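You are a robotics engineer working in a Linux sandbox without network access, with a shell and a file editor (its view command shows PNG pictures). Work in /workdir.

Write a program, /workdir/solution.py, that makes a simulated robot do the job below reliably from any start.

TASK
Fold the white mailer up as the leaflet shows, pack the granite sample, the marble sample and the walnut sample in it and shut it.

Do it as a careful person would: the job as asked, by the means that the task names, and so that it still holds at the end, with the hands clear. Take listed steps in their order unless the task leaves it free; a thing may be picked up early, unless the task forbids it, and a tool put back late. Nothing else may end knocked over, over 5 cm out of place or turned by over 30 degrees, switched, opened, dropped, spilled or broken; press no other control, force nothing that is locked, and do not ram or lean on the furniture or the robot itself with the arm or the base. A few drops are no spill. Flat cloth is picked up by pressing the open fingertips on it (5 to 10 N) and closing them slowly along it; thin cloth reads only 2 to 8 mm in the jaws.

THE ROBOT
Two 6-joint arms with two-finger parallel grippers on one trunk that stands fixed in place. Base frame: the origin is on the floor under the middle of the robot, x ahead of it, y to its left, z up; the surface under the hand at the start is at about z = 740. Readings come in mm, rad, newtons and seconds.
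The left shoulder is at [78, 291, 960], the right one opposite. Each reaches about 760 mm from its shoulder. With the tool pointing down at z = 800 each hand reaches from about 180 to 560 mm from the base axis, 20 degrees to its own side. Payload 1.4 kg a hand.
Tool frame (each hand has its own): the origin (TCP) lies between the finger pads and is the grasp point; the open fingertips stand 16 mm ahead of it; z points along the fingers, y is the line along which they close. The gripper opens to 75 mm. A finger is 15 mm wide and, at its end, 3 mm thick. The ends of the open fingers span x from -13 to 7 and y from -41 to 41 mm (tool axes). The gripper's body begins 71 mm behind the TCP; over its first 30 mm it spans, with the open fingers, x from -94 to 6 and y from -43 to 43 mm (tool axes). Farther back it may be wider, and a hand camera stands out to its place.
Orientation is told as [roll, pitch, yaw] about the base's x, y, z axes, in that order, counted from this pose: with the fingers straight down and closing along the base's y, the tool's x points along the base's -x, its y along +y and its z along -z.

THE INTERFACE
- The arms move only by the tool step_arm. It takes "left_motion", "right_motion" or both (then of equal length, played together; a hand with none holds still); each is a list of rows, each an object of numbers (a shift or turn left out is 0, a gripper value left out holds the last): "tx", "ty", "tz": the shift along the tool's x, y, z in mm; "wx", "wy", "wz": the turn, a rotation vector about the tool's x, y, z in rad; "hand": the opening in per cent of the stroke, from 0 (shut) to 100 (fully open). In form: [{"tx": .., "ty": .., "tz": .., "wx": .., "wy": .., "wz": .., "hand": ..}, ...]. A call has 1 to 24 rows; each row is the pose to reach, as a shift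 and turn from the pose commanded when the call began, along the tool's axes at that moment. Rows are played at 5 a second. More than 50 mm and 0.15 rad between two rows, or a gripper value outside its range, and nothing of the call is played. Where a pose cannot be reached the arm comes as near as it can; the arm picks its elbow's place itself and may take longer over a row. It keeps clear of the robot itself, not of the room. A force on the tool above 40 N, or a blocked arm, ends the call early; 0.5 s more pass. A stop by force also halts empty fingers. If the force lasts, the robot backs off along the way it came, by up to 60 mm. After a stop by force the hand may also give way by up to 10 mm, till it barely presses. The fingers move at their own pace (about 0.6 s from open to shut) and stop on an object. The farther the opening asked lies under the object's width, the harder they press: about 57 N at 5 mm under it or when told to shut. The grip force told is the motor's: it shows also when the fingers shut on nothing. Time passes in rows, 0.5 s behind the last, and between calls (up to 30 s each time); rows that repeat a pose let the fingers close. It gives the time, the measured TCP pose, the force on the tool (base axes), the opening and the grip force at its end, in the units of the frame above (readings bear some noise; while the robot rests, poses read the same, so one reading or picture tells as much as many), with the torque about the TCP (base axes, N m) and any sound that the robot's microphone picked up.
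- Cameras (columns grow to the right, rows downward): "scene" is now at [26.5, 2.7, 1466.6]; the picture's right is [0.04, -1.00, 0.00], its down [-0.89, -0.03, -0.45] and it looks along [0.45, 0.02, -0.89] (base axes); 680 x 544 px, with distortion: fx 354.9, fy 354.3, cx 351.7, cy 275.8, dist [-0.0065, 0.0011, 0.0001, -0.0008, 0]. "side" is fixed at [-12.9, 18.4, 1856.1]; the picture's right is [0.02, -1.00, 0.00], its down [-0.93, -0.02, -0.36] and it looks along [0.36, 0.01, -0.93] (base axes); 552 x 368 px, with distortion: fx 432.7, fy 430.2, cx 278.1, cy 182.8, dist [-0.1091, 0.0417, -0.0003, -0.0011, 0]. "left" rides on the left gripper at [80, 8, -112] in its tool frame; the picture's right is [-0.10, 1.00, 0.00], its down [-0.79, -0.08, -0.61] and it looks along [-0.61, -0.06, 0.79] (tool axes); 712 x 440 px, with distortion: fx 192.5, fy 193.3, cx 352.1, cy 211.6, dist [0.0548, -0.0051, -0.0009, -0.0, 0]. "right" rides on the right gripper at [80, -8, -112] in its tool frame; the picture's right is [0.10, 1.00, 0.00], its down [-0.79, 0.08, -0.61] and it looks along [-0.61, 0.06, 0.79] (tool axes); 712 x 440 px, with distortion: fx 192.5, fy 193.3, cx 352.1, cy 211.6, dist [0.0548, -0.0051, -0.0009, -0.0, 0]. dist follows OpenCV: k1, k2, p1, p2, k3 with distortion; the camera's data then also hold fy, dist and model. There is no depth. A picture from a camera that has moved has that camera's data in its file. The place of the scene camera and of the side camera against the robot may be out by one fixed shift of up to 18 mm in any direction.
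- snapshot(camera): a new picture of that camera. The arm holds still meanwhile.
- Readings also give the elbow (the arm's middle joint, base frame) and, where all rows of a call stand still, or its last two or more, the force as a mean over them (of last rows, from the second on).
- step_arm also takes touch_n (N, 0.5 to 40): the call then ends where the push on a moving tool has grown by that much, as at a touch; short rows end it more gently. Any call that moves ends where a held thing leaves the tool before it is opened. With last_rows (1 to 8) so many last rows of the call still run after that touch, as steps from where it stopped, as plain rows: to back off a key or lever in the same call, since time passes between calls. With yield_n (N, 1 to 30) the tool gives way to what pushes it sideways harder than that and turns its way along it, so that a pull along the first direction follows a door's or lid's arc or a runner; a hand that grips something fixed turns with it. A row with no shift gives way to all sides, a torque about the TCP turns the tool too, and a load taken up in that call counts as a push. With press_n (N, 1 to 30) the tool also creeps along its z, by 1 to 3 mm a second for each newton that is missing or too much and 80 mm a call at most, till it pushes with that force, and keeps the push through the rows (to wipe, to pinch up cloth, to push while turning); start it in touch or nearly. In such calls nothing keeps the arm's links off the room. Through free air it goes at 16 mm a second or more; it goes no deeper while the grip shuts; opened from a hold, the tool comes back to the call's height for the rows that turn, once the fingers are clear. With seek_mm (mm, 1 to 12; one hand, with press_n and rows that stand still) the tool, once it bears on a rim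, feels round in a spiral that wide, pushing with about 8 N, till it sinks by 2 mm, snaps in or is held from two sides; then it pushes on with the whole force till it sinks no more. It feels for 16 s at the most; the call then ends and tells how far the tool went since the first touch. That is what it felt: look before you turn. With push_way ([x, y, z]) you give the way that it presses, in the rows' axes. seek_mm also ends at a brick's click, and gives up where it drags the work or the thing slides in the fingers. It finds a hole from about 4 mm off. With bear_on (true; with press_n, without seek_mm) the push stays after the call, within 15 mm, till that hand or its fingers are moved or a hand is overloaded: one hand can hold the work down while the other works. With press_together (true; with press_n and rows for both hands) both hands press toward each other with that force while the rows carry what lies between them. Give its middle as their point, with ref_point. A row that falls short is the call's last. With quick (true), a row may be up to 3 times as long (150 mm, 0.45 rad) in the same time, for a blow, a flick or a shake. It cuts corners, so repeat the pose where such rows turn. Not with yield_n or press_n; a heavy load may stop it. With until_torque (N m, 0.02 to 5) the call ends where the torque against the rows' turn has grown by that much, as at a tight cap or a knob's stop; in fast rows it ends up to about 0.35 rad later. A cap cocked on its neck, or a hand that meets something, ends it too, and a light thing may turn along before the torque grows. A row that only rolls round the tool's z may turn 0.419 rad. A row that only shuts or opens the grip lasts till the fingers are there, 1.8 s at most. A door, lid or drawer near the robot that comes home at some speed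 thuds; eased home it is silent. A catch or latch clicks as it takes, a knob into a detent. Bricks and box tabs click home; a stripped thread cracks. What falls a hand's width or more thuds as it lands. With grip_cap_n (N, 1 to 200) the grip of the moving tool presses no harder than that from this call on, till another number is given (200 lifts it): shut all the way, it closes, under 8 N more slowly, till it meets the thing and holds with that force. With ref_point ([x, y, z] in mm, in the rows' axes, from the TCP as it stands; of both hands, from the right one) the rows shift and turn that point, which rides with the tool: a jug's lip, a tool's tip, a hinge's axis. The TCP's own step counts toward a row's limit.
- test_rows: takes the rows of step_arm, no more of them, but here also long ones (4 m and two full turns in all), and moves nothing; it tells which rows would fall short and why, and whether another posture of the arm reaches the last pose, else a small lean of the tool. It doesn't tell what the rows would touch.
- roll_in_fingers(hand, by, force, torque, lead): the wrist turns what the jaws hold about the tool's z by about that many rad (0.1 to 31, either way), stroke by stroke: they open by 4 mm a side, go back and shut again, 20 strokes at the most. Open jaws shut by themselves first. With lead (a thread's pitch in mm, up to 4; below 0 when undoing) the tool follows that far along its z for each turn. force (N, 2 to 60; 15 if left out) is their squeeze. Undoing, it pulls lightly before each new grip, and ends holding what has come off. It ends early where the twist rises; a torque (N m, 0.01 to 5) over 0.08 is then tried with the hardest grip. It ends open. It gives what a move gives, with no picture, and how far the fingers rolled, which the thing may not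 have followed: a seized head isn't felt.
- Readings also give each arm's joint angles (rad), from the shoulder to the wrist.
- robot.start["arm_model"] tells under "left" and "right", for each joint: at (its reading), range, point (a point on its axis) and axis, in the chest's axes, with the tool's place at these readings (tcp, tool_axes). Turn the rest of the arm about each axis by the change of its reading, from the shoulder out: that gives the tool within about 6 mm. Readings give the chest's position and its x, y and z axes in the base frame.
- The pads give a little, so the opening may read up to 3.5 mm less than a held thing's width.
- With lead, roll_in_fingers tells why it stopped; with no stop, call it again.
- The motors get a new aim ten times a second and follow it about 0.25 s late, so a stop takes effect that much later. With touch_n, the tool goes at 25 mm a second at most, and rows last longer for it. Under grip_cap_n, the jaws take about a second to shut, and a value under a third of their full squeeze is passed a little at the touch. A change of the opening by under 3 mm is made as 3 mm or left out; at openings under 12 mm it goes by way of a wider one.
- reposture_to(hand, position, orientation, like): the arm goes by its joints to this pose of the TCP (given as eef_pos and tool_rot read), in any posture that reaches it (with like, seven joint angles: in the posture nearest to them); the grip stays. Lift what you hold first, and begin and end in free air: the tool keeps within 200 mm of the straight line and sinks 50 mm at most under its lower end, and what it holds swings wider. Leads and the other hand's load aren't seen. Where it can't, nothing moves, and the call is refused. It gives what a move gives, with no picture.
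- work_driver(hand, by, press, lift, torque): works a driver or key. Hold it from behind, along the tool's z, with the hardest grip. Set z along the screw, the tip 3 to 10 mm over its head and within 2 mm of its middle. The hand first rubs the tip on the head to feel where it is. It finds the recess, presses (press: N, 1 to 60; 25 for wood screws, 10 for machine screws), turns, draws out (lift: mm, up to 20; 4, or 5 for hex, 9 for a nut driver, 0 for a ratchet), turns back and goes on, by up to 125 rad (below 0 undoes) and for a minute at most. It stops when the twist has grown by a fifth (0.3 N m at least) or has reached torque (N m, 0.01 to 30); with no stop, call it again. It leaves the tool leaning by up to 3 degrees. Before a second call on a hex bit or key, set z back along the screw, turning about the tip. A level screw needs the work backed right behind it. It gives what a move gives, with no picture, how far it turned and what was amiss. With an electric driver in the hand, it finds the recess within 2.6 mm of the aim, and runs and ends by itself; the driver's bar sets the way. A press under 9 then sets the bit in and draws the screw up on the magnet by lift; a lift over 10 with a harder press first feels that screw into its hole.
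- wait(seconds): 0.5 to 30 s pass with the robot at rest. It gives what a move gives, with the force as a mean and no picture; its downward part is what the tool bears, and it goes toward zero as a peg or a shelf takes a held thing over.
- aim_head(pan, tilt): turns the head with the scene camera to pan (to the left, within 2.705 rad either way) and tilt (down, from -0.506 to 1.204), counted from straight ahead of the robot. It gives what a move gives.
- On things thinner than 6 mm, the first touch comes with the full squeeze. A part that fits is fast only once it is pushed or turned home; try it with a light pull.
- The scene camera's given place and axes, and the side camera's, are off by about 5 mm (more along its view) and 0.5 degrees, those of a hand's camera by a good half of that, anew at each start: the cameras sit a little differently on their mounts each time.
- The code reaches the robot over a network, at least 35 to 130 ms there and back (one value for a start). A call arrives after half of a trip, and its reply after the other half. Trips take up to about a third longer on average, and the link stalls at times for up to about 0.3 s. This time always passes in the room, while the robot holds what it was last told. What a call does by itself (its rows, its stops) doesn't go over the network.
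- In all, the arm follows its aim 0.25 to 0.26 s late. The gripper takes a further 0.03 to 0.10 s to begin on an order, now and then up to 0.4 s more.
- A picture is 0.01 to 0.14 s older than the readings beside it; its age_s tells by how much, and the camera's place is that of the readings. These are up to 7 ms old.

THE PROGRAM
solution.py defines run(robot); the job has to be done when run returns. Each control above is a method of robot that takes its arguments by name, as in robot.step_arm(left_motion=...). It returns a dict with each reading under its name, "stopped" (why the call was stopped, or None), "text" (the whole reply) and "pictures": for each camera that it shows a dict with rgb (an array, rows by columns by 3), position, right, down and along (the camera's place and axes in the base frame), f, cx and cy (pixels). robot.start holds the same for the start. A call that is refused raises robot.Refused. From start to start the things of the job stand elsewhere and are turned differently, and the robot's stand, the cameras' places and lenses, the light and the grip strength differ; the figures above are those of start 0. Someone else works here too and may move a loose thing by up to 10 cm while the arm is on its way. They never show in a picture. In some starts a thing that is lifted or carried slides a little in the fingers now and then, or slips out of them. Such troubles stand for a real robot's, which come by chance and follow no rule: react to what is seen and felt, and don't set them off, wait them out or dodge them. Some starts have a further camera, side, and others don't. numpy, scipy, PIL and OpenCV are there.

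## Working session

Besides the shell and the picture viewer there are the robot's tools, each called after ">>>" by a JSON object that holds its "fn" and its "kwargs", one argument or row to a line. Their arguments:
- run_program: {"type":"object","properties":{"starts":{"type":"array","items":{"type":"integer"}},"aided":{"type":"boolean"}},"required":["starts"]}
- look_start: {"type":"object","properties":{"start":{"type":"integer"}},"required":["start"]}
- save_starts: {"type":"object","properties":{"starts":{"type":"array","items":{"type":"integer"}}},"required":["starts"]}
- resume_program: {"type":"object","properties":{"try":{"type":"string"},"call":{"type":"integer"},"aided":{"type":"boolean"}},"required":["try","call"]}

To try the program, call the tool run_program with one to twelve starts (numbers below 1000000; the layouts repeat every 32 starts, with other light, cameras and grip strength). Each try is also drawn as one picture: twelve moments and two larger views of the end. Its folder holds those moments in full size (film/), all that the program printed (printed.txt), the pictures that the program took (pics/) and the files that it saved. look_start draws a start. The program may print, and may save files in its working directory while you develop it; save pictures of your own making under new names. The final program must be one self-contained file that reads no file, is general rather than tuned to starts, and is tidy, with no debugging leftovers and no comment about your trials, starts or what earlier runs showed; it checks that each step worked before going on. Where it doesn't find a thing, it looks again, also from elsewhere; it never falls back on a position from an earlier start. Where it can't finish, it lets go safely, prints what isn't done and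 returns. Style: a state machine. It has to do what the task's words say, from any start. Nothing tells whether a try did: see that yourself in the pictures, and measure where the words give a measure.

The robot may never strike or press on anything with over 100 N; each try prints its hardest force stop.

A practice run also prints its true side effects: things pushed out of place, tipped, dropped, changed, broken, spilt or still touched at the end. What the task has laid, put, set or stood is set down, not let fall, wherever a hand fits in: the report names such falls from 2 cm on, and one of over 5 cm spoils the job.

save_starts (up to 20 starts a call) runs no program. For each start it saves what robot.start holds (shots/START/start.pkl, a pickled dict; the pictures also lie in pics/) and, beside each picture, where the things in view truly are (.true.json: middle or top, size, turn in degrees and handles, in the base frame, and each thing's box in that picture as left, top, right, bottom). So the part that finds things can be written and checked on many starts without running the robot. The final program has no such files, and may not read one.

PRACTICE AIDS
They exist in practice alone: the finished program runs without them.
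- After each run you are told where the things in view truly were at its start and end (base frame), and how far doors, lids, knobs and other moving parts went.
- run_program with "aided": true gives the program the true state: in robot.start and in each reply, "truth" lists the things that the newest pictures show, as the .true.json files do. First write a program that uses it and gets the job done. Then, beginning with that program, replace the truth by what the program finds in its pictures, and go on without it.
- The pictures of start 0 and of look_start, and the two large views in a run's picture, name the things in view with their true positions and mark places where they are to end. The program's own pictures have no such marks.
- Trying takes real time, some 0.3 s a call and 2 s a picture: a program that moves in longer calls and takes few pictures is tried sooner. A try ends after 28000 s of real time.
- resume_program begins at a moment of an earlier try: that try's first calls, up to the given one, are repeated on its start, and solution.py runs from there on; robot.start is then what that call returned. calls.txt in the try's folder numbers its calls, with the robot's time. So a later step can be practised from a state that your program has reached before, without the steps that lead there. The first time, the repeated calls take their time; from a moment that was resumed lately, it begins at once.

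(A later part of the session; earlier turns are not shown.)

```bash
cd /workdir/dev; cat lib/h_job.py; cat lib/b_rig.py
```

```text
# ---------------------------------------------------------------- the job

# Poses (place, pointing, camera, in a hand's axes) like those of the work, from which the arms are calibrated.
CALIBRATION_POSES = [((235, -50, 130), (-0.3, 0.15, -1), (1, -0.7, 0)), ((70, -15, 80), HOLDING, OUTWARD),
                     ((240, -10, 65), (-0.19, 0, -1), FORWARD), ((70, 130, 80), (-0.3, 0.3, -1), (1, -0.7, 0)),
                     ((175, 100, 70), (-0.9, 0.05, -0.44), FORWARD), ((105, -12, 70), (0, 0.5, -1), FORWARD),
                     ((160, -40, 65), *ear_pose(15)), ((50, 18, 70), (-0.55, 0, -1), FORWARD),
                     ((200, 10, 100), (-0.87, 0.4, -0.58), (-0.5, -0.87, 0)), ((80, -115, 65), (-0.3, 0.25, -1), OUTWARD)]


class Job:
    """What is known of the bench, the mailer and the samples, and the looks that keep it up to date."""

    def __init__(self, robot):
        self.rig, self.calibration = Rig(robot), Calibration()
        self.left, self.right = self.hands = [Hand(self, arm) for arm in self.rig.arms]
        self.station = Mailer(382, -10, -90)
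        self.mailer = self.bench = None
        self.samples, self.packed = {}, {}
        self.tries, self.clicks, self.finished = Counter(), Counter(), set()

    def fold(self, name):
        return self.mailer.folds[name]

    def expect(self, folds):
        self.mailer.folds.update(folds)

    def missing(self):
        return [kind for kind in SAMPLES if kind not in self.samples and kind not in self.packed]

    def in_place(self, tolerance):
        """The mailer is near its station, or is not to be dragged any more."""
        return (self.mailer.distance_from(self.station) < tolerance or self.fold("lid") > 75
                or any(side_curled(self, hand.end) for hand in self.hands))

    def stand_back(self):
        self.rig.swing(*[(hand.arm, hand.aside()) for hand in self.hands])

    def stand_wide(self):
        self.rig.swing(*[(arm, Step(vec(215, 430 * arm.side, 915), tool_axes(-EZ, (-1, 0.3 * arm.side, 0))))
                         for arm in self.rig.arms])

    def pictures(self, arms):
        return [self.rig.picture()] + [self.rig.picture(arm) for arm in arms]

    def look(self, doubts, arms=None):
        """Measures the mailer's place and folds; searches for it if it is not where it was."""
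        pictures = self.pictures(self.rig.arms if arms is None else arms)
        locked = {name for hand in self.hands if self.clicks[hand.end + "side"] > 1 for name in locked_folds(hand.end)}
        doubts = [(low, high) for low, high in doubts if locked.isdisjoint(low)]
        self.expect(dict.fromkeys(locked, 90))
        seen = self.mailer.changed()
        best = track(pictures, seen, doubts), seen
        if best[0] < 0.7:
            for seen in search_mailer(pictures[0], self.mailer, self.mailer.pose[2] + np.arange(-72, 73, 4))[:3]:
                best = max(best, (track(pictures, seen, doubts), seen), key=lambda pair: pair[0])
        if best[0] < 0.5:
            raise Trouble("the mailer is not seen")
        self.mailer = best[1]
        for hand in self.hands:
            if side_done(self, hand.end):
                self.expect(locked_folds(hand.end))

    def review(self, doubts):
        """Looks at what has come of a step, and again from farther off if the mailer is not made out."""
        try:
            if self.fold("lid") > 25:
                self.rig.swing(*[(hand.arm, hand.abreast()) for hand in self.hands])
            self.look(doubts, None if "calibrate" in self.finished else [])
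        except Trouble:
            self.stand_wide()
            self.look(doubts, [])
            self.stand_back()
        self.station = choose_station(self.bench, self.mailer)

    def confirm(self, *arms):
        """Checks that the mailer is still where the hands are making for."""
        seen = self.mailer.changed()
        share = track(self.pictures(arms), seen, [])
        if share < 0.5 or seen.distance_from(self.mailer) > 8:
            raise Trouble("the mailer has moved")
        if arms:
            self.mailer.pose = seen.pose

    def survey(self, again):
        """Finds the flat blank and maps the bench."""
        self.stand_wide()
        self.rig.take(self.rig.robot.aim_head(pan=(0.0, 0.15, -0.15)[again % 3], tilt=1.1))
        picture = self.rig.picture()
        for blank in search_mailer(picture, self.station, range(-180, 180, 4))[:4]:
            if track([picture], blank, []) > 0.6:
                self.mailer, self.bench = Mailer(*blank.pose), Bench(picture, blank)
                return

    def calibrate(self, count):
        blank, before = Mailer(*self.mailer.pose), len(self.calibration.sightings)
        poses = CALIBRATION_POSES[:count]
        self.calibration.add(self.rig.picture(), blank)
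        for pair in zip(poses, poses[1:] + poses[:1]):
            self.rig.swing(*[(hand.arm, hand.step(*pose, mailer=Mailer(382, -10, -90)))
                             for hand, pose in zip(self.hands, pair)])
            for arm in self.rig.arms:
                self.calibration.add(self.rig.picture(arm), blank)
        self.stand_back()
        seen = blank.changed()
        still = track([self.rig.picture()], seen, []) > 0.6 and seen.distance_from(blank) < 5
        if not still or len(self.calibration.sightings) < before + count:
            self.calibration.forget(blank)
            raise Trouble("the blank was not seen well enough")
        self.mailer = seen

    def find_samples(self, again):
        """Looks for the missing samples from one place after another."""
        for stand in (self.stand_wide, self.stand_back)[::-1 if again % 2 else 1]:
            stand()
            pictures = self.pictures(self.rig.arms)
            for kind in self.missing():
                sample = search_sample(pictures, self.mailer, self.bench, kind, min(0.015 * again, 0.1))
                if sample and (np.abs(self.mailer.local(sample.p)[:2]) < (100, 60)).all():
                    self.packed[kind] = self.mailer.local(sample.p) + 3 * EZ
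                elif sample:
                    self.samples[kind] = sample
            if not self.missing():
                break
        self.stand_back()

    def withdraw(self, arm):
        """Sets down what a hand holds, draws it back along its fingers, and brings it up and out to its side."""
        rig, middle = self.rig, self.station.pose[1]
        if rig.carrying and 39 < arm.gap < 48 and arm.aim.grip == 0:
            with suppress(Trouble):
                rig.move((arm, lifted(arm.aim, TABLE + 5 - arm.aim.p[2])), speed=5, touch_n=10)
        now = arm.pose()._replace(grip=min(arm.gap + (10 if rig.carrying or arm.gap < 3 else 40), 75))
        back = now.p - 40 * now.R[:, 2]
        up = vec(*back[:2], max(back[2], TABLE + 100))
        out = vec(up[0], middle + arm.side * max(arm.side * (up[1] - middle), 220), up[2])
        for place in (now.p, now.p, back, up, out):
            with suppress(Trouble):
                rig.move((arm, arm.leaned(now._replace(p=place))), speed=15, grip_cap_n=200)
        rig.anchor(arm)

    def let_go(self):
        """Frees both hands, the one that holds the mailer down last, and stands back."""
        for _ in range(3):
            for hand in sorted(self.hands, key=lambda hand: hand.pinned is not None):
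                if hand.other.pinned:
                    with suppress(Trouble):
                        hand.other.press(10)
                self.withdraw(hand.arm)
                hand.pinned = None
            self.rig.carrying = False
            with suppress(Trouble):
                return self.stand_back()
        raise Trouble("the hands are not free")


# ---------------------------------------------------------------- the state machine

# A state: its action (job, earlier tries), whether its goal holds (job, degrees of slack), the folds that have to be
# measured after it, and how often it may be tried.
State = namedtuple("State", "act holds doubts tries", defaults=((), 5))


def folded(job, slack, wanted):
    return all(job.fold(name) >= angle - slack for name, angle in wanted.items())


def ears_begun(job):
    return any(job.fold(name) > 45 for name in NAMES if "ear" in name)


def ears_of(wall, low, high):
    return [doubt(f"{end} {wall} ear", low, high) for end in ("left", "right")]


def ears_state(end):
    ears = f"{end} front ear", f"{end} back ear"
    return State(lambda job, again: fold_ears(getattr(job, end), again),
                 lambda job, slack: folded(job, slack, dict.fromkeys(ears, EAR_WANTED)) or side_done(job, end + " ")
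                 or side_curled(job, end + " "),
                 [doubt("front", 65, 110), doubt("back", 65, 100)] + [doubt(ear, -60, 120) for ear in ears])


def side_state(end):
    shapes = ((0, 0, 0), (90, 90, 90)), ((0, 0, 0), (12, 115, 48)), ((45, 40, 10), (45, 80, 70))
    doubts = [(side_folds(end + " ", *low), side_folds(end + " ", *high)) for low, high in shapes]
    return State(lambda job, again: roll_side(getattr(job, end), again), lambda job, slack: side_done(job, end + " "),
                 doubts + [doubt(name, 0, 100) for name in side_folds(end + " ", 0, 0, 0)])


def packing_state(kind):
    return State(lambda job, again: pack_sample(job, kind, again), lambda job, slack: kind in job.packed, tries=8)


def wing_state(end):
    return State(lambda job, again: fold_wing(getattr(job, end), again),
                 lambda job, slack: folded(job, slack, {end + " wing": 89}) or job.fold("lid") > 75,
                 [doubt("lid", -20, 10), doubt(end + " wing", -10, 115)])


STATES = {
    "survey": State(Job.survey, lambda job, slack: job.mailer is not None),
    "calibrate": State(lambda job, again: job.calibrate(6), lambda job, slack: "calibrate" in job.finished),
    "find samples": State(Job.find_samples, lambda job, slack: not job.missing(), tries=12),
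    "clear bench": State(clear_bench, lambda job, slack: slack > 18 or side_done(job, "right ")
                         or not samples_in_the_way(job), tries=12),
    "bring mailer": State(drag_mailer, lambda job, slack: job.in_place(45), tries=12),
    "place mailer": State(drag_mailer, lambda job, slack: job.in_place((11 if job.fold("front") < 45 else 20) + slack), tries=10),
    "refine calibration": State(lambda job, again: job.calibrate(10),
                                lambda job, slack: "refine calibration" in job.finished),
    "front wall": State(fold_front_wall, lambda job, slack: folded(job, slack, {"front": 88}) or ears_begun(job),
                        [doubt("front", 0, 110)] + ears_of("front", -75, 10)),
    "lift lid": State(lift_lid, lambda job, slack: job.fold("back") > 25,
                      [doubt("back", 0, 70), doubt("right wing", 0, 60)]),
    "back wall": State(fold_back_wall, lambda job, slack: folded(job, slack, {"back": 87}) or ears_begun(job),
                       [doubt("back", 40, 105)] + ears_of("back", -75, 10)),
    "left ears": ears_state("left"),
    "right ears": ears_state("right"),
    "square walls": State(square_walls, lambda job, slack: side_done(job, "left ")
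                          or "square walls" in job.finished and folded(job, slack, {"front": 87, "back": 87}),
                          [doubt("front", 70, 105), doubt("back", 70, 100)]),
    "left side": side_state("left"),
    "flatten wing": State(flatten_wing, lambda job, slack: job.fold("right wing") < 12 + slack
                          or side_done(job, "right "), [doubt("right wing", -25, 50)]),
    "right side": side_state("right"),
    **{"pack " + kind: packing_state(kind) for kind in SAMPLES},
    "tuck flap": State(fold_tuck_flap, lambda job, slack: folded(job, slack, {"tuck": 55}),
                       [doubt("lid", -20, 10), doubt("tuck", -10, 90)]),
    "left wing": wing_state("left"),
    "right wing": wing_state("right"),
    "shut lid": State(shut_lid, lambda job, slack: job.fold("lid") > 81, [doubt("lid", -10, 92)]),
}


def next_state(job, last):
    """The first state whose goal does not hold. Goals are eased for states that are past or often tried."""
    order = list(STATES)
    for name, state in STATES.items():
        slack = 2 * max(job.tries[name] - 1, 0) + 3 * (order.index(name) < order.index(last))
        if not state.holds(job, slack):
            return name
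    return None


def perform(job, name):
    """Carries out a state's action, lets go if it goes wrong, and looks at what came of it."""
    state, errors = STATES[name], (Trouble, job.rig.robot.Refused)
    job.tries[name] += 1
    job.rig.clicks = job.clicks[name]
    try:
        state.act(job, job.tries[name] - 1)
        job.finished.add(name)
    except errors as trouble:
        print(f"{name}: {trouble}")
        job.let_go()
    job.clicks[name] = job.rig.clicks
    job.rig.anchor(*[arm for arm in job.rig.arms if arm.adrift])
    if job.mailer:
        job.review(state.doubts)


def run(robot):
    job, name = Job(robot), "survey"
    try:
        while name and job.tries[name] < STATES[name].tries:
            perform(job, name)
            name = next_state(job, name)
    except (Trouble, robot.Refused) as trouble:
        print(f"{name}: {trouble}")
    if name:
        print("Not done:", ", ".join(list(STATES)[list(STATES).index(name):]))


# ---------------------------------------------------------------- motion

class Trouble(Exception):
    """A step of the job did not work."""


class Rig:
    """Both arms, moved through true fingertip poses."""

    def __init__(self, robot):
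        self.robot = robot
        self.carrying, self.clicks = False, 0
        self.head_terms = np.zeros(6)
        self.left, self.right = self.arms = Arm("left"), Arm("right")
        self.take(robot.start)
        for arm in self.arms:
            arm.resync()
            arm.adrift = False

    def take(self, reply):
        self.reply = reply
        for arm in self.arms:
            arm.take(reply)

    def other(self, arm):
        return self.left if arm is self.right else self.right

    def move(self, *jobs, speed=25.0, **options):
        """Moves arms along straight lines through their steps, at so many mm a row. False if it was stopped."""
        plans = []
        for arm, way in jobs:
            at, steps = arm.aim, []
            for step in way if isinstance(way, list) else [way]:
                count = max(np.linalg.norm(step.p - at.p) / speed, np.linalg.norm(rotvec(at.R.T @ step.R)) / 0.11,
                            np.linalg.norm(step.push - at.push) / 5, 1)
                count = math.ceil(count - 1e-6)
                steps += [blend(at, step, i / count) for i in range(1, count + 1)]
                at = step
            plans.append((arm, [(step, arm.solve(step._replace(p=step.p + arm.trim))) for step in steps]))
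        return self.play(plans, options)

    def swing(self, *jobs):
        """Moves arms by their joints through free air, each through its steps."""
        plans = []
        for arm, way in jobs:
            arm.trim = np.zeros(3)
            at, rows = inverse(arm.side, *arm.command), []
            at = arm.joints if at is None else at
            for step in way if isinstance(way, list) else [way]:
                q = arm.solve(step)
                if q is None:
                    raise Trouble(f"the {arm.name} hand can't reach {step.p.round()}")
                count = math.ceil(max(np.abs(q - at)[:3].sum() / 0.1, np.abs(q - at).sum() / 0.2, 1))
                rows += [(step, kept_clear(arm.side, at + (q - at) * i / count)) for i in range(1, count)] + [(step, q)]
                at = q
            plans.append((arm, rows))
        return self.play(plans, {})

    def play(self, plans, options, patience=15):
        """Plays rows of (step, joint angles), going on after card has slid off a finger or jolted the resting hand."""
        plans = [(arm, self.spaced(arm, rows)) for arm, rows in plans]
        length = max(len(rows) for _, rows in plans)
        holding = [(arm, arm.aim) for arm in self.arms if arm not in dict(plans)]
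        plans = [(arm, rows + rows[-1:] * (length - len(rows))) for arm, rows in plans]
        for first in range(0, length, 24):
            motion = {}
            for arm, rows in plans:
                p0, R0 = arm.command
                motion[arm.name + "_motion"] = [
                    dict(zip(("tx", "ty", "tz", "wx", "wy", "wz", "hand"),
                             map(float, (*R0.T @ (p - p0), *rotvec(R0.T @ R), np.clip(step.grip / 0.75, 0, 100)))))
                    for step, p, R in rows[first:first + 24]]
            self.take(self.robot.step_arm(**motion, **options))
            self.clicks += "".join(re.findall("heard:.*", self.reply["text"])).count("click")
            halted = self.reply["stopped"] or "short" in self.reply["text"]
            for arm, rows in plans:
                step, p, R = rows[first:first + 24][-1]
                arm.aim, arm.command = step, (p, R)
            for arm in self.arms if self.reply["stopped"] else dict(plans) if halted else ():
                arm.resync()
            jolts = [arm.name + r" hand\): the force" for arm, aim in holding if aim.push.any()]
            lost = re.search(r"row (\d+).*(" + "|".join(["held thing left"] + jolts) + ")", self.reply["text"])
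            if lost and patience > 0 and not self.carrying:
                if holding:
                    self.move(*holding, speed=4)
                done = min(first + int(lost[1]), length - 1)
                return self.play([(arm, [(step, inverse(arm.side, p, R)) for step, p, R in rows[done:]])
                                  for arm, rows in plans], options, patience - (5 if "force" in lost[2] else 1))
            if halted and "touch_n" in options and self.reply["stopped"]:
                return False
            if halted:
                raise Trouble("a move ended early: " + str(self.reply["stopped"] or "out of reach"))
        return True

    @staticmethod
    def spaced(arm, rows):
        """TCP poses for the rows' joint angles, with more rows put in where one would be too long."""
        out, at = [], Step(*arm.command)
        for step, q in rows:
            if joint_room(q) < 0.004:
                raise Trouble(f"the {arm.name} hand can't reach {step.p.round()}")
            to = Step(*forward(arm.side, q)[:2])
            count = math.ceil(max(np.linalg.norm(to.p - at.p) / 45, np.linalg.norm(rotvec(at.R.T @ to.R)) / 0.14, 0.5))
            out += [(step, *blend(at, to, i / count)[:2]) for i in range(1, count + 1)]
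            at = to
        return out

    def settle(self, *arms, tolerance=0.8, **pressing):
        """Takes out what the soft joints leave of the way: in free air, or along a top that is pressed on."""
        for _ in range(3):
            errors = [(arm, (arm.aim.p - arm.pose().p) * [1, 1, not pressing]) for arm in arms]
            errors = [(arm, error) for arm, error in errors if np.linalg.norm(error) > tolerance]
            if not errors:
                return
            for arm, error in errors:
                arm.trim = np.clip(arm.trim + 0.9 * error, -8, 8)
            self.move(*[(arm, arm.aim) for arm in arms], **pressing)

    def anchor(self, *arms):
        """Makes the commanded poses known again, in free air."""
        for arm in arms:
            place, angles, joints = (self.reply[arm.name + key] for key in ("_eef_pos", "_tool_rot", "_joint angles"))
            arm.resync()
            with suppress(self.robot.Refused):
                self.take(self.robot.reposture_to(hand=arm.name, position=place, orientation=angles, like=joints))
                arm.adrift = False

    def picture(self, arm=None):
        camera = arm.name if arm else "scene"
        return Picture(self.robot.snapshot(camera=camera)["pictures"][camera], self, arm)

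    def wait(self, seconds):
        self.take(self.robot.wait(seconds=seconds))
```

```bash
cd /workdir/dev; cat lib/a_kin.py lib/c_box.py lib/e_bench.py
```

```text
import math
import re
from collections import Counter, namedtuple
from contextlib import suppress

import cv2
import numpy as np
from scipy.ndimage import map_coordinates
from scipy.spatial.distance import cdist
from scipy.spatial.transform import Rotation

# ---------------------------------------------------------------- geometry

TABLE = 740.0
EX, EY, EZ = np.eye(3)
DOWN = np.diag([-1.0, 1.0, -1.0])


def vec(*values):
    return np.array(values, float)


def unit(v):
    return v / (np.linalg.norm(v) + 1e-12)


def cross(a, b):
    return np.array([a[1] * b[2] - a[2] * b[1], a[2] * b[0] - a[0] * b[2], a[0] * b[1] - a[1] * b[0]])


def rot(v):
    """Rotation matrix of a rotation vector."""
    return cv2.Rodrigues(np.asarray(v, float))[0]


def rotvec(R):
    return Rotation.from_matrix(R).as_rotvec()


def turn(axis, degrees):
    return rot(axis * math.radians(degrees))


def wrap(degrees):
    return (degrees + 180.0) % 360.0 - 180.0


def sind(degrees):
    return math.sin(math.radians(degrees))


def cosd(degrees):
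    return math.cos(math.radians(degrees))


def tool_axes(pointing, camera):
    """Axes of a tool whose fingers point one way and whose camera side faces, as near as it can, another."""
    z = unit(vec(*pointing))
    x = unit(vec(*camera) - (vec(*camera) @ z) * z)
    return np.array([x, cross(z, x), z]).T


# A fingertip pose, with the opening (mm) and the force (N) that the fingertips are to exert there.
Step = namedtuple("Step", "p R grip push", defaults=(0.0, np.zeros(3)))


def lifted(step, height):
    return step._replace(p=step.p + EZ * height)


def blend(a, b, t):
    """The step a fraction t of the way from step a to step b."""
    return Step(a.p + (b.p - a.p) * t, a.R @ rot(rotvec(a.R.T @ b.R) * t), a.grip + (b.grip - a.grip) * t,
                a.push + (b.push - a.push) * t)


# ---------------------------------------------------------------- arms

JOINT_LOW = vec(-2.583, -1.536, 0.035, -1.536, 0.035, -2.059)
JOINT_HIGH = vec(3.019, 2.059, 3.054, 1.536, 3.107, 2.059)
JOINT_ZERO = vec(0, 0, math.pi / 2, 0, math.pi / 2, 0)
JOINT_POINTS = vec([60, 300, 919], [80, 300, 960], [80, 300, 1224], [325, 300, 1284], [399, 300, 1284],
                   [399, 300, 1284])
LINK_MASSES = vec(0.1, 1.47, 0.98, 0.47, 0.4, 0.75)
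STIFFNESS = vec(240, 330, 220, 15, 13.5, 10)
TIP = vec(0.0, 0.0, 16.0)

# Spheres that cover a finger (x, mm behind the tip, radius) and the rest of the hand (x, y, z from the tips, radius).
FINGER_SPHERES = [(0, 5, 9), (-6, 18, 14), (-4, 34, 14), (-22, 34, 14), (-6, 52, 17), (-34, 52, 18), (-10, 72, 21),
                  (-44, 72, 24), (-74, 72, 22)]
HAND_SPHERES = [(-22, -26, -100, 34), (-22, 26, -100, 34), (-68, -26, -100, 34), (-68, 26, -100, 34),
                (-44, 0, -140, 45), (-44, 0, -185, 50), (20, 0, -140, 16), (50, 0, -138, 16), (80, 0, -132, 30)]

# Spread of the calibration terms: joint offsets, sag, play, base shift and tilt, camera mount.
ARM_SPREAD = np.concatenate([[0.015, 0.02, 0.025, 0.04, 0.03, 0.05], [1e-6, 0.001, 0.001, 0.008, 0.008, 0.01],
                             [1e-6, 0.002, 0.002, 0.003, 0.002, 0.002], [10, 10, 5], [0.008] * 3,
                             [3, 3, 3], [0.006] * 3])


def forward(side, q):
    """TCP place and axes, and the joints' points and axes, at joint angles q."""
    axes = vec([0, 0, -side], [0, 1, 0], [0, 1, 0], [0, 1, 0], [0, 0, side], [-side, 0, 0])
    R, t, points, turned = np.eye(3), np.zeros(3), [], []
    for axis, point, angle in zip(axes, JOINT_POINTS * [1, side, 1], q - JOINT_ZERO):
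        points.append(R @ point + t)
        turned.append(R @ axis)
        step = rot(axis * angle)
        t = R @ (point - step @ point) + t
        R = R @ step
    tool = R @ vec([0, 0, 1], [0, 1, 0], [-1, 0, 0])
    return R @ vec(565.3, 300 * side, 1240) + t, tool, np.array(points), np.array(turned)


def inverse(side, p, R):
    """Joint angles that put the TCP at p with axes R, or None."""
    wrist = p - 166.3 * R[:, 2] - 44 * R[:, 0] - vec(60, 300 * side, 960)
    swing = math.atan2(wrist[1], wrist[0])
    out = vec(math.cos(swing), math.sin(swing), 0)
    normal = vec(-out[1], out[0], 0)
    lean = float(np.clip(R[:, 2] @ normal, -1, 1))
    link = unit(R[:, 2] - lean * normal)
    wrist = wrist - 74 * link
    r, h = wrist @ out - 20, wrist[2]
    upper, lower, crank = 264.0, math.hypot(245, 60), math.atan2(60, 245)
    cosine = (r * r + h * h - upper ** 2 - lower ** 2) / (2 * upper * lower)
    if abs(cosine) > 1:
        return None
    bend = math.acos(cosine)
    rise = math.atan2(h, r) + math.atan2(lower * math.sin(bend), upper + lower * cosine)
    pitch = (rise - bend - crank - math.atan2(link[2], link @ out) + math.pi) % (2 * math.pi) - math.pi
    x0 = cross(normal, link)
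    roll = math.atan2(R[:, 0] @ cross(R[:, 2], x0), R[:, 0] @ x0)
    return vec(-side * swing, math.pi / 2 - rise, bend + crank, pitch, math.pi / 2 + side * math.asin(lean),
               -side * roll)


def joint_room(q):
    """How far (rad) the nearest joint is from its limit."""
    return -1.0 if q is None else float(min((q - JOINT_LOW).min(), (JOINT_HIGH - q).min()))


def body_room(side, q):
    """How far (mm) the hand is from the robot's platform and from the arm's own column."""
    p, R, points, _ = forward(side, q)
    parts = np.vstack([p + vec([0, 0, 0], [-30, 0, -45], [80, 8 * side, -112], [-44, 0, -90]) @ R.T, points[3]])
    over = np.maximum(np.abs(parts) - [157, 450, 853], 0)
    over[:, 0] *= parts[:, 0] > 0
    beside = parts - [60, 300 * side, 998]
    beside[:, 2] = np.maximum(beside[:, 2], 0)
    return min((np.linalg.norm(over, axis=1) - [17, 30, 24, 57, 45]).min(),
               (np.linalg.norm(beside, axis=1) - [77, 90, 81, 103, 94]).min())


def kept_clear(side, q):
    """Joint angles like q, with the hand moved out and up as far as the robot's body calls for."""
    p, R = forward(side, q)[:2]
    away = unit((p - (0, 300 * side, 0)) * [1, 1, 0] + (50, 0, 80))
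    for shift in range(0, 80, 4):
        moved = inverse(side, p + away * shift, R)
        if joint_room(moved) > 0.02 and body_room(side, moved) > 9:
            return moved
    return q


def gravity_torques(side, q):
    p, R, points, axes = forward(side, q)
    centres = np.array([points[0], (points[1] + points[2]) / 2, (points[2] + points[3]) / 2,
                        (points[3] + points[4]) / 2, points[4] + 20 * R[:, 2], p + R @ vec(-35, 0, -90)])
    mass = np.cumsum(LINK_MASSES[::-1])[::-1]
    lever = np.cumsum((centres * LINK_MASSES[:, None])[::-1], 0)[::-1] - points * mass[:, None]
    return 9.81e-3 * (lever[:, 0] * axes[:, 1] - lever[:, 1] * axes[:, 0])


class Arm:
    """One arm: its calibration, its commanded pose and its last readings. Poses are those of the fingertips."""

    def __init__(self, name):
        self.name = name
        self.side = 1 if name == "left" else -1
        self.base = vec(60, 300 * self.side, TABLE)
        self.terms = np.zeros(len(ARM_SPREAD))
        self.trim = np.zeros(3)
        self.command = self.read = self.joints = self.force = self.gap = self.aim = None
        self.adrift = False

    def take(self, reply):
        angles = Rotation.from_euler("xyz", reply[self.name + "_tool_rot"])
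        self.read = vec(*reply[self.name + "_eef_pos"]), angles.as_matrix() @ DOWN
        self.joints = np.delete(vec(*reply[self.name + "_joint angles"]), 2)
        self.force = vec(*reply[self.name + "_contact_force"])
        self.gap = reply[self.name + "_finger_gap"]

    def true_tcp(self, q, terms=None):
        c = self.terms if terms is None else terms
        torque = gravity_torques(self.side, q)
        p, R, points, _ = forward(self.side, q + c[:6] + c[6:12] * torque + c[12:18] * np.tanh(torque / 0.05))
        tilt = rot(c[21:24])
        return points[0] + tilt @ (p - points[0]) + c[18:21], tilt @ R

    def pose(self):
        """Where the fingertips truly are."""
        p, R = self.true_tcp(self.joints)
        p = p + self.read[0] - forward(self.side, self.joints)[0]
        return Step(p + R @ TIP, R, self.gap)

    def spheres(self):
        """Centres and radii of spheres that cover the arm; the last three cover its camera."""
        tips, points = self.pose(), forward(self.side, self.joints)[2]
        fingers = [(x, way * (self.gap / 2 + r / 3), -back, r) for x, back, r in FINGER_SPHERES for way in (-1, 1)]
        hand = np.array(fingers + HAND_SPHERES)
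        along = np.linspace(0, 1, 6)[:, None]
        links = np.vstack([points[1] + (points[2] - points[1]) * along, points[2] + (points[3] - points[2]) * along,
                           points[4], points[4] - 45 * tips.R[:, 2]])
        return np.vstack([links, tips.p + hand[:, :3] @ tips.R.T]), np.concatenate([np.full(14, 54.0), hand[:, 3]])

    def solve(self, step):
        """The joint angles to command for a step, or None."""
        goal = step.p - step.R @ TIP
        p, R = goal, step.R
        q = inverse(self.side, p, R)
        for _ in range(2):
            if q is None:
                return None
            at, turned = self.true_tcp(q)
            p, R = p + goal - at, step.R @ turned.T @ R
            q = inverse(self.side, p, R)
        if q is not None and step.push.any():
            _, _, points, axes = forward(self.side, q)
            q = q + np.cross(axes, step.p - points) @ step.push / 1000 / STIFFNESS
        return q

    def reaches(self, step, margin=0.06):
        q = self.solve(step)
        return joint_room(q) > margin and q[2] > 0.55 and body_room(self.side, q) > 8

    def leaned(self, step, headroom=0.0):
        """The step, with the fingers leaning out or in as far as the reach, there and so much higher, calls for."""
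        axis = cross(unit((step.p - self.base) * [1, 1, 0]), EZ)
        for degrees in sorted(range(-21, 46, 3), key=abs):
            tried = step._replace(R=turn(axis, degrees) @ step.R)
            if all(self.reaches(lifted(tried, height)) for height in {0.0, headroom}):
                return tried
        return step

    def resync(self):
        """Takes the measured pose for the commanded one, as the robot does after a stop; that is only nearly true."""
        grip = self.gap if self.aim is None else self.aim.grip
        self.command, self.aim, self.trim = self.read, self.pose()._replace(grip=grip), np.zeros(3)
        self.adrift = True


# ---------------------------------------------------------------- the mailer

# The mailer's own axes: X along the front wall to the right, Y toward the lid, Z up; the origin is under the floor's
# middle. A panel is (parent, a point of its crease, the way it extends from there, its outline), all of the flat blank.
def mirrored(points, sx=-1, sy=1):
    return [(x * sx, y * sy) for x, y in points]


def both_halves(half):
    return half + mirrored(half)[::-1]


EAR = [(105, 63.5), (108, 63.5), (160, 65), (163.7, 69), (163.7, 106.8), (138.7, 120.6), (105, 123)]
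WING = [(97, 127.4), (100.1, 127.6), (114.5, 132.2), (129.2, 144.4), (142, 161.3), (152, 178.4), (152.1, 219.1),
        (97, 238.4)]
PANELS = {
    "floor": (None, (0, 0), (0, 1), both_halves([(108.3, -61.5), (108.3, 61.5)])),
    "front": ("floor", (0, -61.5), (0, -1), both_halves([(105, -61.5), (105, -124.7), (10, -124.8), (7, -118), (2, -115)])),
    "back": ("floor", (0, 61.5), (0, 1), both_halves([(105, 61.5), (105, 124.5)])),
    "lid": ("back", (0, 124.5), (0, 1), both_halves([(98.5, 124.5), (98.5, 244.3)])),
    "tuck": ("lid", (0, 244.3), (0, 1), both_halves([(93, 244.3), (93, 284.8), (86.7, 295.7), (75.5, 301.9)])),
}
for sx, end in ((-1, "left "), (1, "right ")):
    PANELS.update({
        end + "front ear": ("front", (105 * sx, 0), (sx, 0), mirrored(EAR, sx, -1)),
        end + "back ear": ("back", (105 * sx, 0), (sx, 0), mirrored(EAR, sx)),
        end + "wing": ("lid", (97 * sx, 0), (sx, 0), mirrored(WING, sx)),
        end + "outer": ("floor", (108.3 * sx, 0), (sx, 0),
                        mirrored([(108.3, -62), (171.3, -63), (171.3, 63), (108.3, 62)], sx)),
        end + "top": (end + "outer", (171.3 * sx, 0), (sx, 0),
                      mirrored([(171.3, -61), (178, -59.1), (178, 59.1), (171.3, 61)], sx)),
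        end + "inner": (end + "top", (178 * sx, 0), (sx, 0),
                        mirrored([(178, -59.1), (241.3, -56), (241.3, 56), (178, 59.1)], sx)),
    })


NAMES = list(PANELS)
CREASES = np.array([(*PANELS[name][1], 1.5) for name in NAMES])
CREASE_AXES = np.array([(PANELS[name][2][1], -PANELS[name][2][0], 0.0) for name in NAMES])


def rides_on(name, other):
    return name is not None and (name == other or rides_on(PANELS[name][0], other))


RIDES_ON = np.array([[rides_on(name, other) for other in NAMES] for name in NAMES])
PANEL_MAP = np.full((900, 1000), -1, np.int32)
for index, name in enumerate(NAMES):
    corners = np.round((np.array(PANELS[name][3]) + [250, 135]) * 2).astype(np.int32)
    cv2.fillPoly(PANEL_MAP, [corners], index)


def panel_at(flat):
    """The index of the panel at points of the flat blank, or -1."""
    cells = np.clip((flat[..., :2] + [250, 135]) * 2 + 0.5, 0, [999, 899]).astype(int)
    return PANEL_MAP[cells[..., 1], cells[..., 0]]


def panel_edges(spacing=6.0):
    """Points along all panels' edges: the panel, the place, the outward way, and whether the card is cut there."""
    rows = []
    for index, name in enumerate(NAMES):
        corners = np.array([(x, y, 1.5) for x, y in PANELS[name][3]])
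        for a, b in zip(corners, np.roll(corners, -1, 0)):
            count = int(np.linalg.norm(b - a) / spacing - 0.3)
            for k in range(count):
                p, out = a + (b - a) * (k + 0.5) / count, cross(unit(b - a), EZ)
                out = out if panel_at(p - 2 * out) == index else -out
                other = int(panel_at(p + 1.2 * out))
                crease = other >= 0 and (PANELS[name][0] == NAMES[other] or PANELS[NAMES[other]][0] == name)
                if not (abs(p[0]) > 240 and 19 < abs(p[1]) < 46):
                    rows.append((index, p, out, not crease))
    return [np.array(column) for column in zip(*rows)]


EDGE_PANEL, EDGE_PLACE, EDGE_OUT, EDGE_CUT = panel_edges()


class Mailer:
    """Where the mailer lies (x, y, yaw in degrees) and how far each crease is folded (degrees)."""

    def __init__(self, x, y, yaw, folds=()):
        self.pose = vec(x, y, yaw)
        self.folds = {name: 0.0 for name in NAMES} | dict(folds)

    @property
    def origin(self):
        return vec(*self.pose[:2], TABLE)

    @property
    def axes(self):
        return turn(EZ, self.pose[2])

    def at(self, X, Y, Z):
        return self.origin + self.axes @ vec(X, Y, Z)

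    def local(self, p):
        return (p - self.origin) @ self.axes

    def changed(self, folds=()):
        return Mailer(*self.pose, self.folds | dict(folds))

    def frames(self):
        """For each panel, the rotation and shift that take its points from the flat blank to the base frame."""
        turns, shifts = [self.axes], [self.origin]
        for name, crease, axis in list(zip(NAMES, CREASES, CREASE_AXES))[1:]:
            parent, fold = NAMES.index(PANELS[name][0]), turn(axis, self.folds[name])
            turns.append(turns[parent] @ fold)
            shifts.append(turns[parent] @ (crease - fold @ crease) + shifts[parent])
        return np.array(turns), np.array(shifts)

    def points(self, name, flat):
        """Base-frame places of points (X, Y, Z of the flat blank) on a panel."""
        turns, shifts = self.frames()
        return np.asarray(flat, float) @ turns[NAMES.index(name)].T + shifts[NAMES.index(name)]

    def distance_from(self, other):
        """The farthest that a corner of the floor lies from where the other mailer has it."""
        return max(np.linalg.norm(self.at(X, Y, 0) - other.at(X, Y, 0)) for X in (-108, 108) for Y in (-61, 61))


# ---------------------------------------------------------------- the bench and the samples

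SAMPLES = "granite", "marble", "walnut"
SAMPLE_CORNERS = vec(*[(x, y, z) for x in (-40, 40) for y in (-22, 22) for z in (0, 18)])
CELL = 5.0
MAP_X, MAP_Y = np.arange(50, 1000, CELL), np.arange(-750, 750, CELL)


def ramp(values, low, high):
    return np.clip((values - low) / (high - low), 0, 1).astype(np.float32)


def covered(picture, mailer, grid, margin, within=np.inf):
    """Which points of a grid are in line with the mailer (or, within 1, behind it), with a margin of so many cells."""
    depth = card_depth(mailer.frames(), picture.place, grid.reshape(-1, 3)).min(0).reshape(grid.shape[:2])
    return cv2.dilate((depth < within).astype(np.uint8), np.ones((2 * margin + 1,) * 2)) > 0


def tints(picture, mailer, grid):
    """How much darker, bluer and greener than the bench's wood a picture is at the points of a grid."""
    middle = table_grid(np.arange(320, 620, 12.0), np.arange(-480, 480, 12.0))
    bare = picture.shows(middle) & ~covered(picture, mailer, middle, 1)
    colours = picture.from_above(picture.logs, middle)[bare if bare.sum() > 20 else ...].reshape(-1, 3)
    blueness = colours[:, 2] - colours[:, 0]
    wood = np.median(colours[blueness < np.percentile(blueness, 15) + 0.17], axis=0)
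    red, green, blue = np.moveaxis(picture.from_above(picture.logs, grid) - wood, -1, 0)
    return -green, blue - red, green - red


class Bench:
    """The bench's front edge, and how far each place on it is from the leaflet and from its other edges."""

    def __init__(self, picture, mailer):
        grid = table_grid(MAP_X, MAP_Y)
        dark, blue, _ = tints(picture, mailer, grid)
        seen = picture.shows(grid) & ~covered(picture, mailer, grid, 3)
        wood = (blue < 0.16) & (dark < 0.55)
        middle = seen & (np.abs(grid[..., 1]) < 450)
        share = (middle & wood & (dark < 0.4)).sum(1) / np.maximum(middle.sum(1), 1)
        self.front = MAP_X[np.argmax(np.cumsum((0.5 - share) * (MAP_X < 420)))] + CELL / 2
        other = (seen & ~wood & (grid[..., 0] > self.front + 10)).astype(np.uint8)
        other = cv2.morphologyEx(cv2.medianBlur(other, 3), cv2.MORPH_OPEN, np.ones((13, 13)))
        self.distances = cv2.distanceTransform(1 - other, cv2.DIST_L2, 5) * CELL

    def room(self, points):
        cells = np.clip((points[..., :2] - [MAP_X[0], MAP_Y[0]]) / CELL + 0.5, 0, vec(*self.distances.shape) - 1)
        return self.distances[cells[..., 0].astype(int), cells[..., 1].astype(int)]


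# A sample's middle, on the surface that it lies on, and the way (degrees) of its long side.
Sample = namedtuple("Sample", "p yaw")


def sample_looks(picture, mailer, grid, kind):
    """How much each point of a grid looks like that sample, how much like any thing, and whether it is seen."""
    dark, blue, green = tints(picture, mailer, grid)
    if kind == "marble":
        own = ramp(green, 0.12, 0.19)
    elif kind == "walnut":
        own = ramp(blue / 3 - green, 0.02, 0.05) * ramp(dark, -0.1, 0.15) * ramp(blue, 0.42, 0.3)
    else:
        grain = cv2.GaussianBlur(np.abs(picture.bright - cv2.medianBlur(picture.bright, 5)), (0, 0), 1.5)
        own = ramp(picture.from_above(grain, grid), 0.008, 0.03) * ramp(blue, 0.08, 0.18) * ramp(green, 0.22, 0.16)
    thing = np.maximum(own, ramp(blue, 0.12, 0.24) * ~covered(picture, mailer, grid, 1))
    steep = np.linalg.norm(grid - picture.place, axis=-1) < 2.2 * (picture.place[2] - TABLE)
    return own, thing, (steep & picture.shows(grid) & ~covered(picture, mailer, grid, 0, 1)).astype(np.float32)


def sample_shape(picture, sample, cell, size):
    """The sample as a picture shows it, in a square grid at half its height."""
    corners = SAMPLE_CORNERS @ turn(EZ, sample.yaw).T + sample.p
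    rays = corners - picture.place
    flat = picture.place + rays * ((sample.p[2] + 9 - picture.place[2]) / rays[:, 2:]) - sample.p
    shape = np.zeros((size, size), np.uint8)
    outline = cv2.convexHull(((flat[:, 1::-1] / cell + size // 2) * 16).astype(np.int32))
    return cv2.fillConvexPoly(shape, outline, 1, shift=4).astype(np.float32)


def locate_sample(pictures, mailer, kind, near, reach=30):
    """The sample of that kind within reach of a place, and how sure that is (0 to 1)."""
    cell, half = 2.0, 32
    offsets = np.arange(-half - reach // 2, half + reach // 2 + 1) * cell
    grid = table_grid(near[0] + offsets, near[1] + offsets, near[2] + 9)
    looks = [sample_looks(picture, mailer, grid, kind) for picture in pictures]
    best = -np.inf, None, 0.0
    for yaw in range(0, 180, 4):
        score = own_sum = seen_sum = 0
        for picture, (own, thing, seen) in zip(pictures, looks):
            shape = sample_shape(picture, Sample(near, yaw), cell, 2 * half + 1)
            rim = cv2.dilate(shape, np.ones((9, 9))) - shape
            score += cv2.matchTemplate((own / 2 + thing - 0.45) * seen, shape - rim, cv2.TM_CCORR)
            own_sum += cv2.matchTemplate(own * seen, shape - rim, cv2.TM_CCORR) / shape.sum()
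            seen_sum += cv2.matchTemplate(seen, shape, cv2.TM_CCORR) / shape.sum()
        i, j = np.unravel_index(score.argmax(), score.shape)
        if score[i, j] > best[0]:
            found = Sample(vec(*grid[i + half, j + half, :2], near[2]), yaw)
            best = score[i, j], found, own_sum[i, j] / max(seen_sum[i, j], 0.8)
    return best[1:]


def search_sample(pictures, mailer, bench, kind, slack):
    """The sample of that kind, wherever on the bench the pictures show it, or None."""
    grid = table_grid(MAP_X, MAP_Y, TABLE + 9)
    total, count = 0, 0
    for picture in pictures:
        own, _, seen = sample_looks(picture, mailer, grid, kind)
        total, count = total + own * seen, count + seen
    own = total / np.maximum(count, 1)
    score = cv2.GaussianBlur(own, (0, 0), 3) - cv2.GaussianBlur(own, (0, 0), 9)
    beyond = grid[..., 0] - bench.front
    score *= (beyond > 15 - 40 * (bench.front < 210)) & (beyond < 600) & (np.abs(grid[..., 1]) < 560)
    score *= bench.room(grid) > 0
    tried = []
    for _ in range(3):
        i, j = np.unravel_index(score.argmax(), score.shape)
        tried.append(locate_sample(pictures, mailer, kind, vec(MAP_X[i], MAP_Y[j], TABLE)))
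        score *= np.linalg.norm(grid - grid[i, j], axis=-1) > 50
    sample, sure = max(tried, key=lambda pair: pair[1])
    return sample if sure + slack > (0.56 if kind == "granite" else 0.42) else None
```

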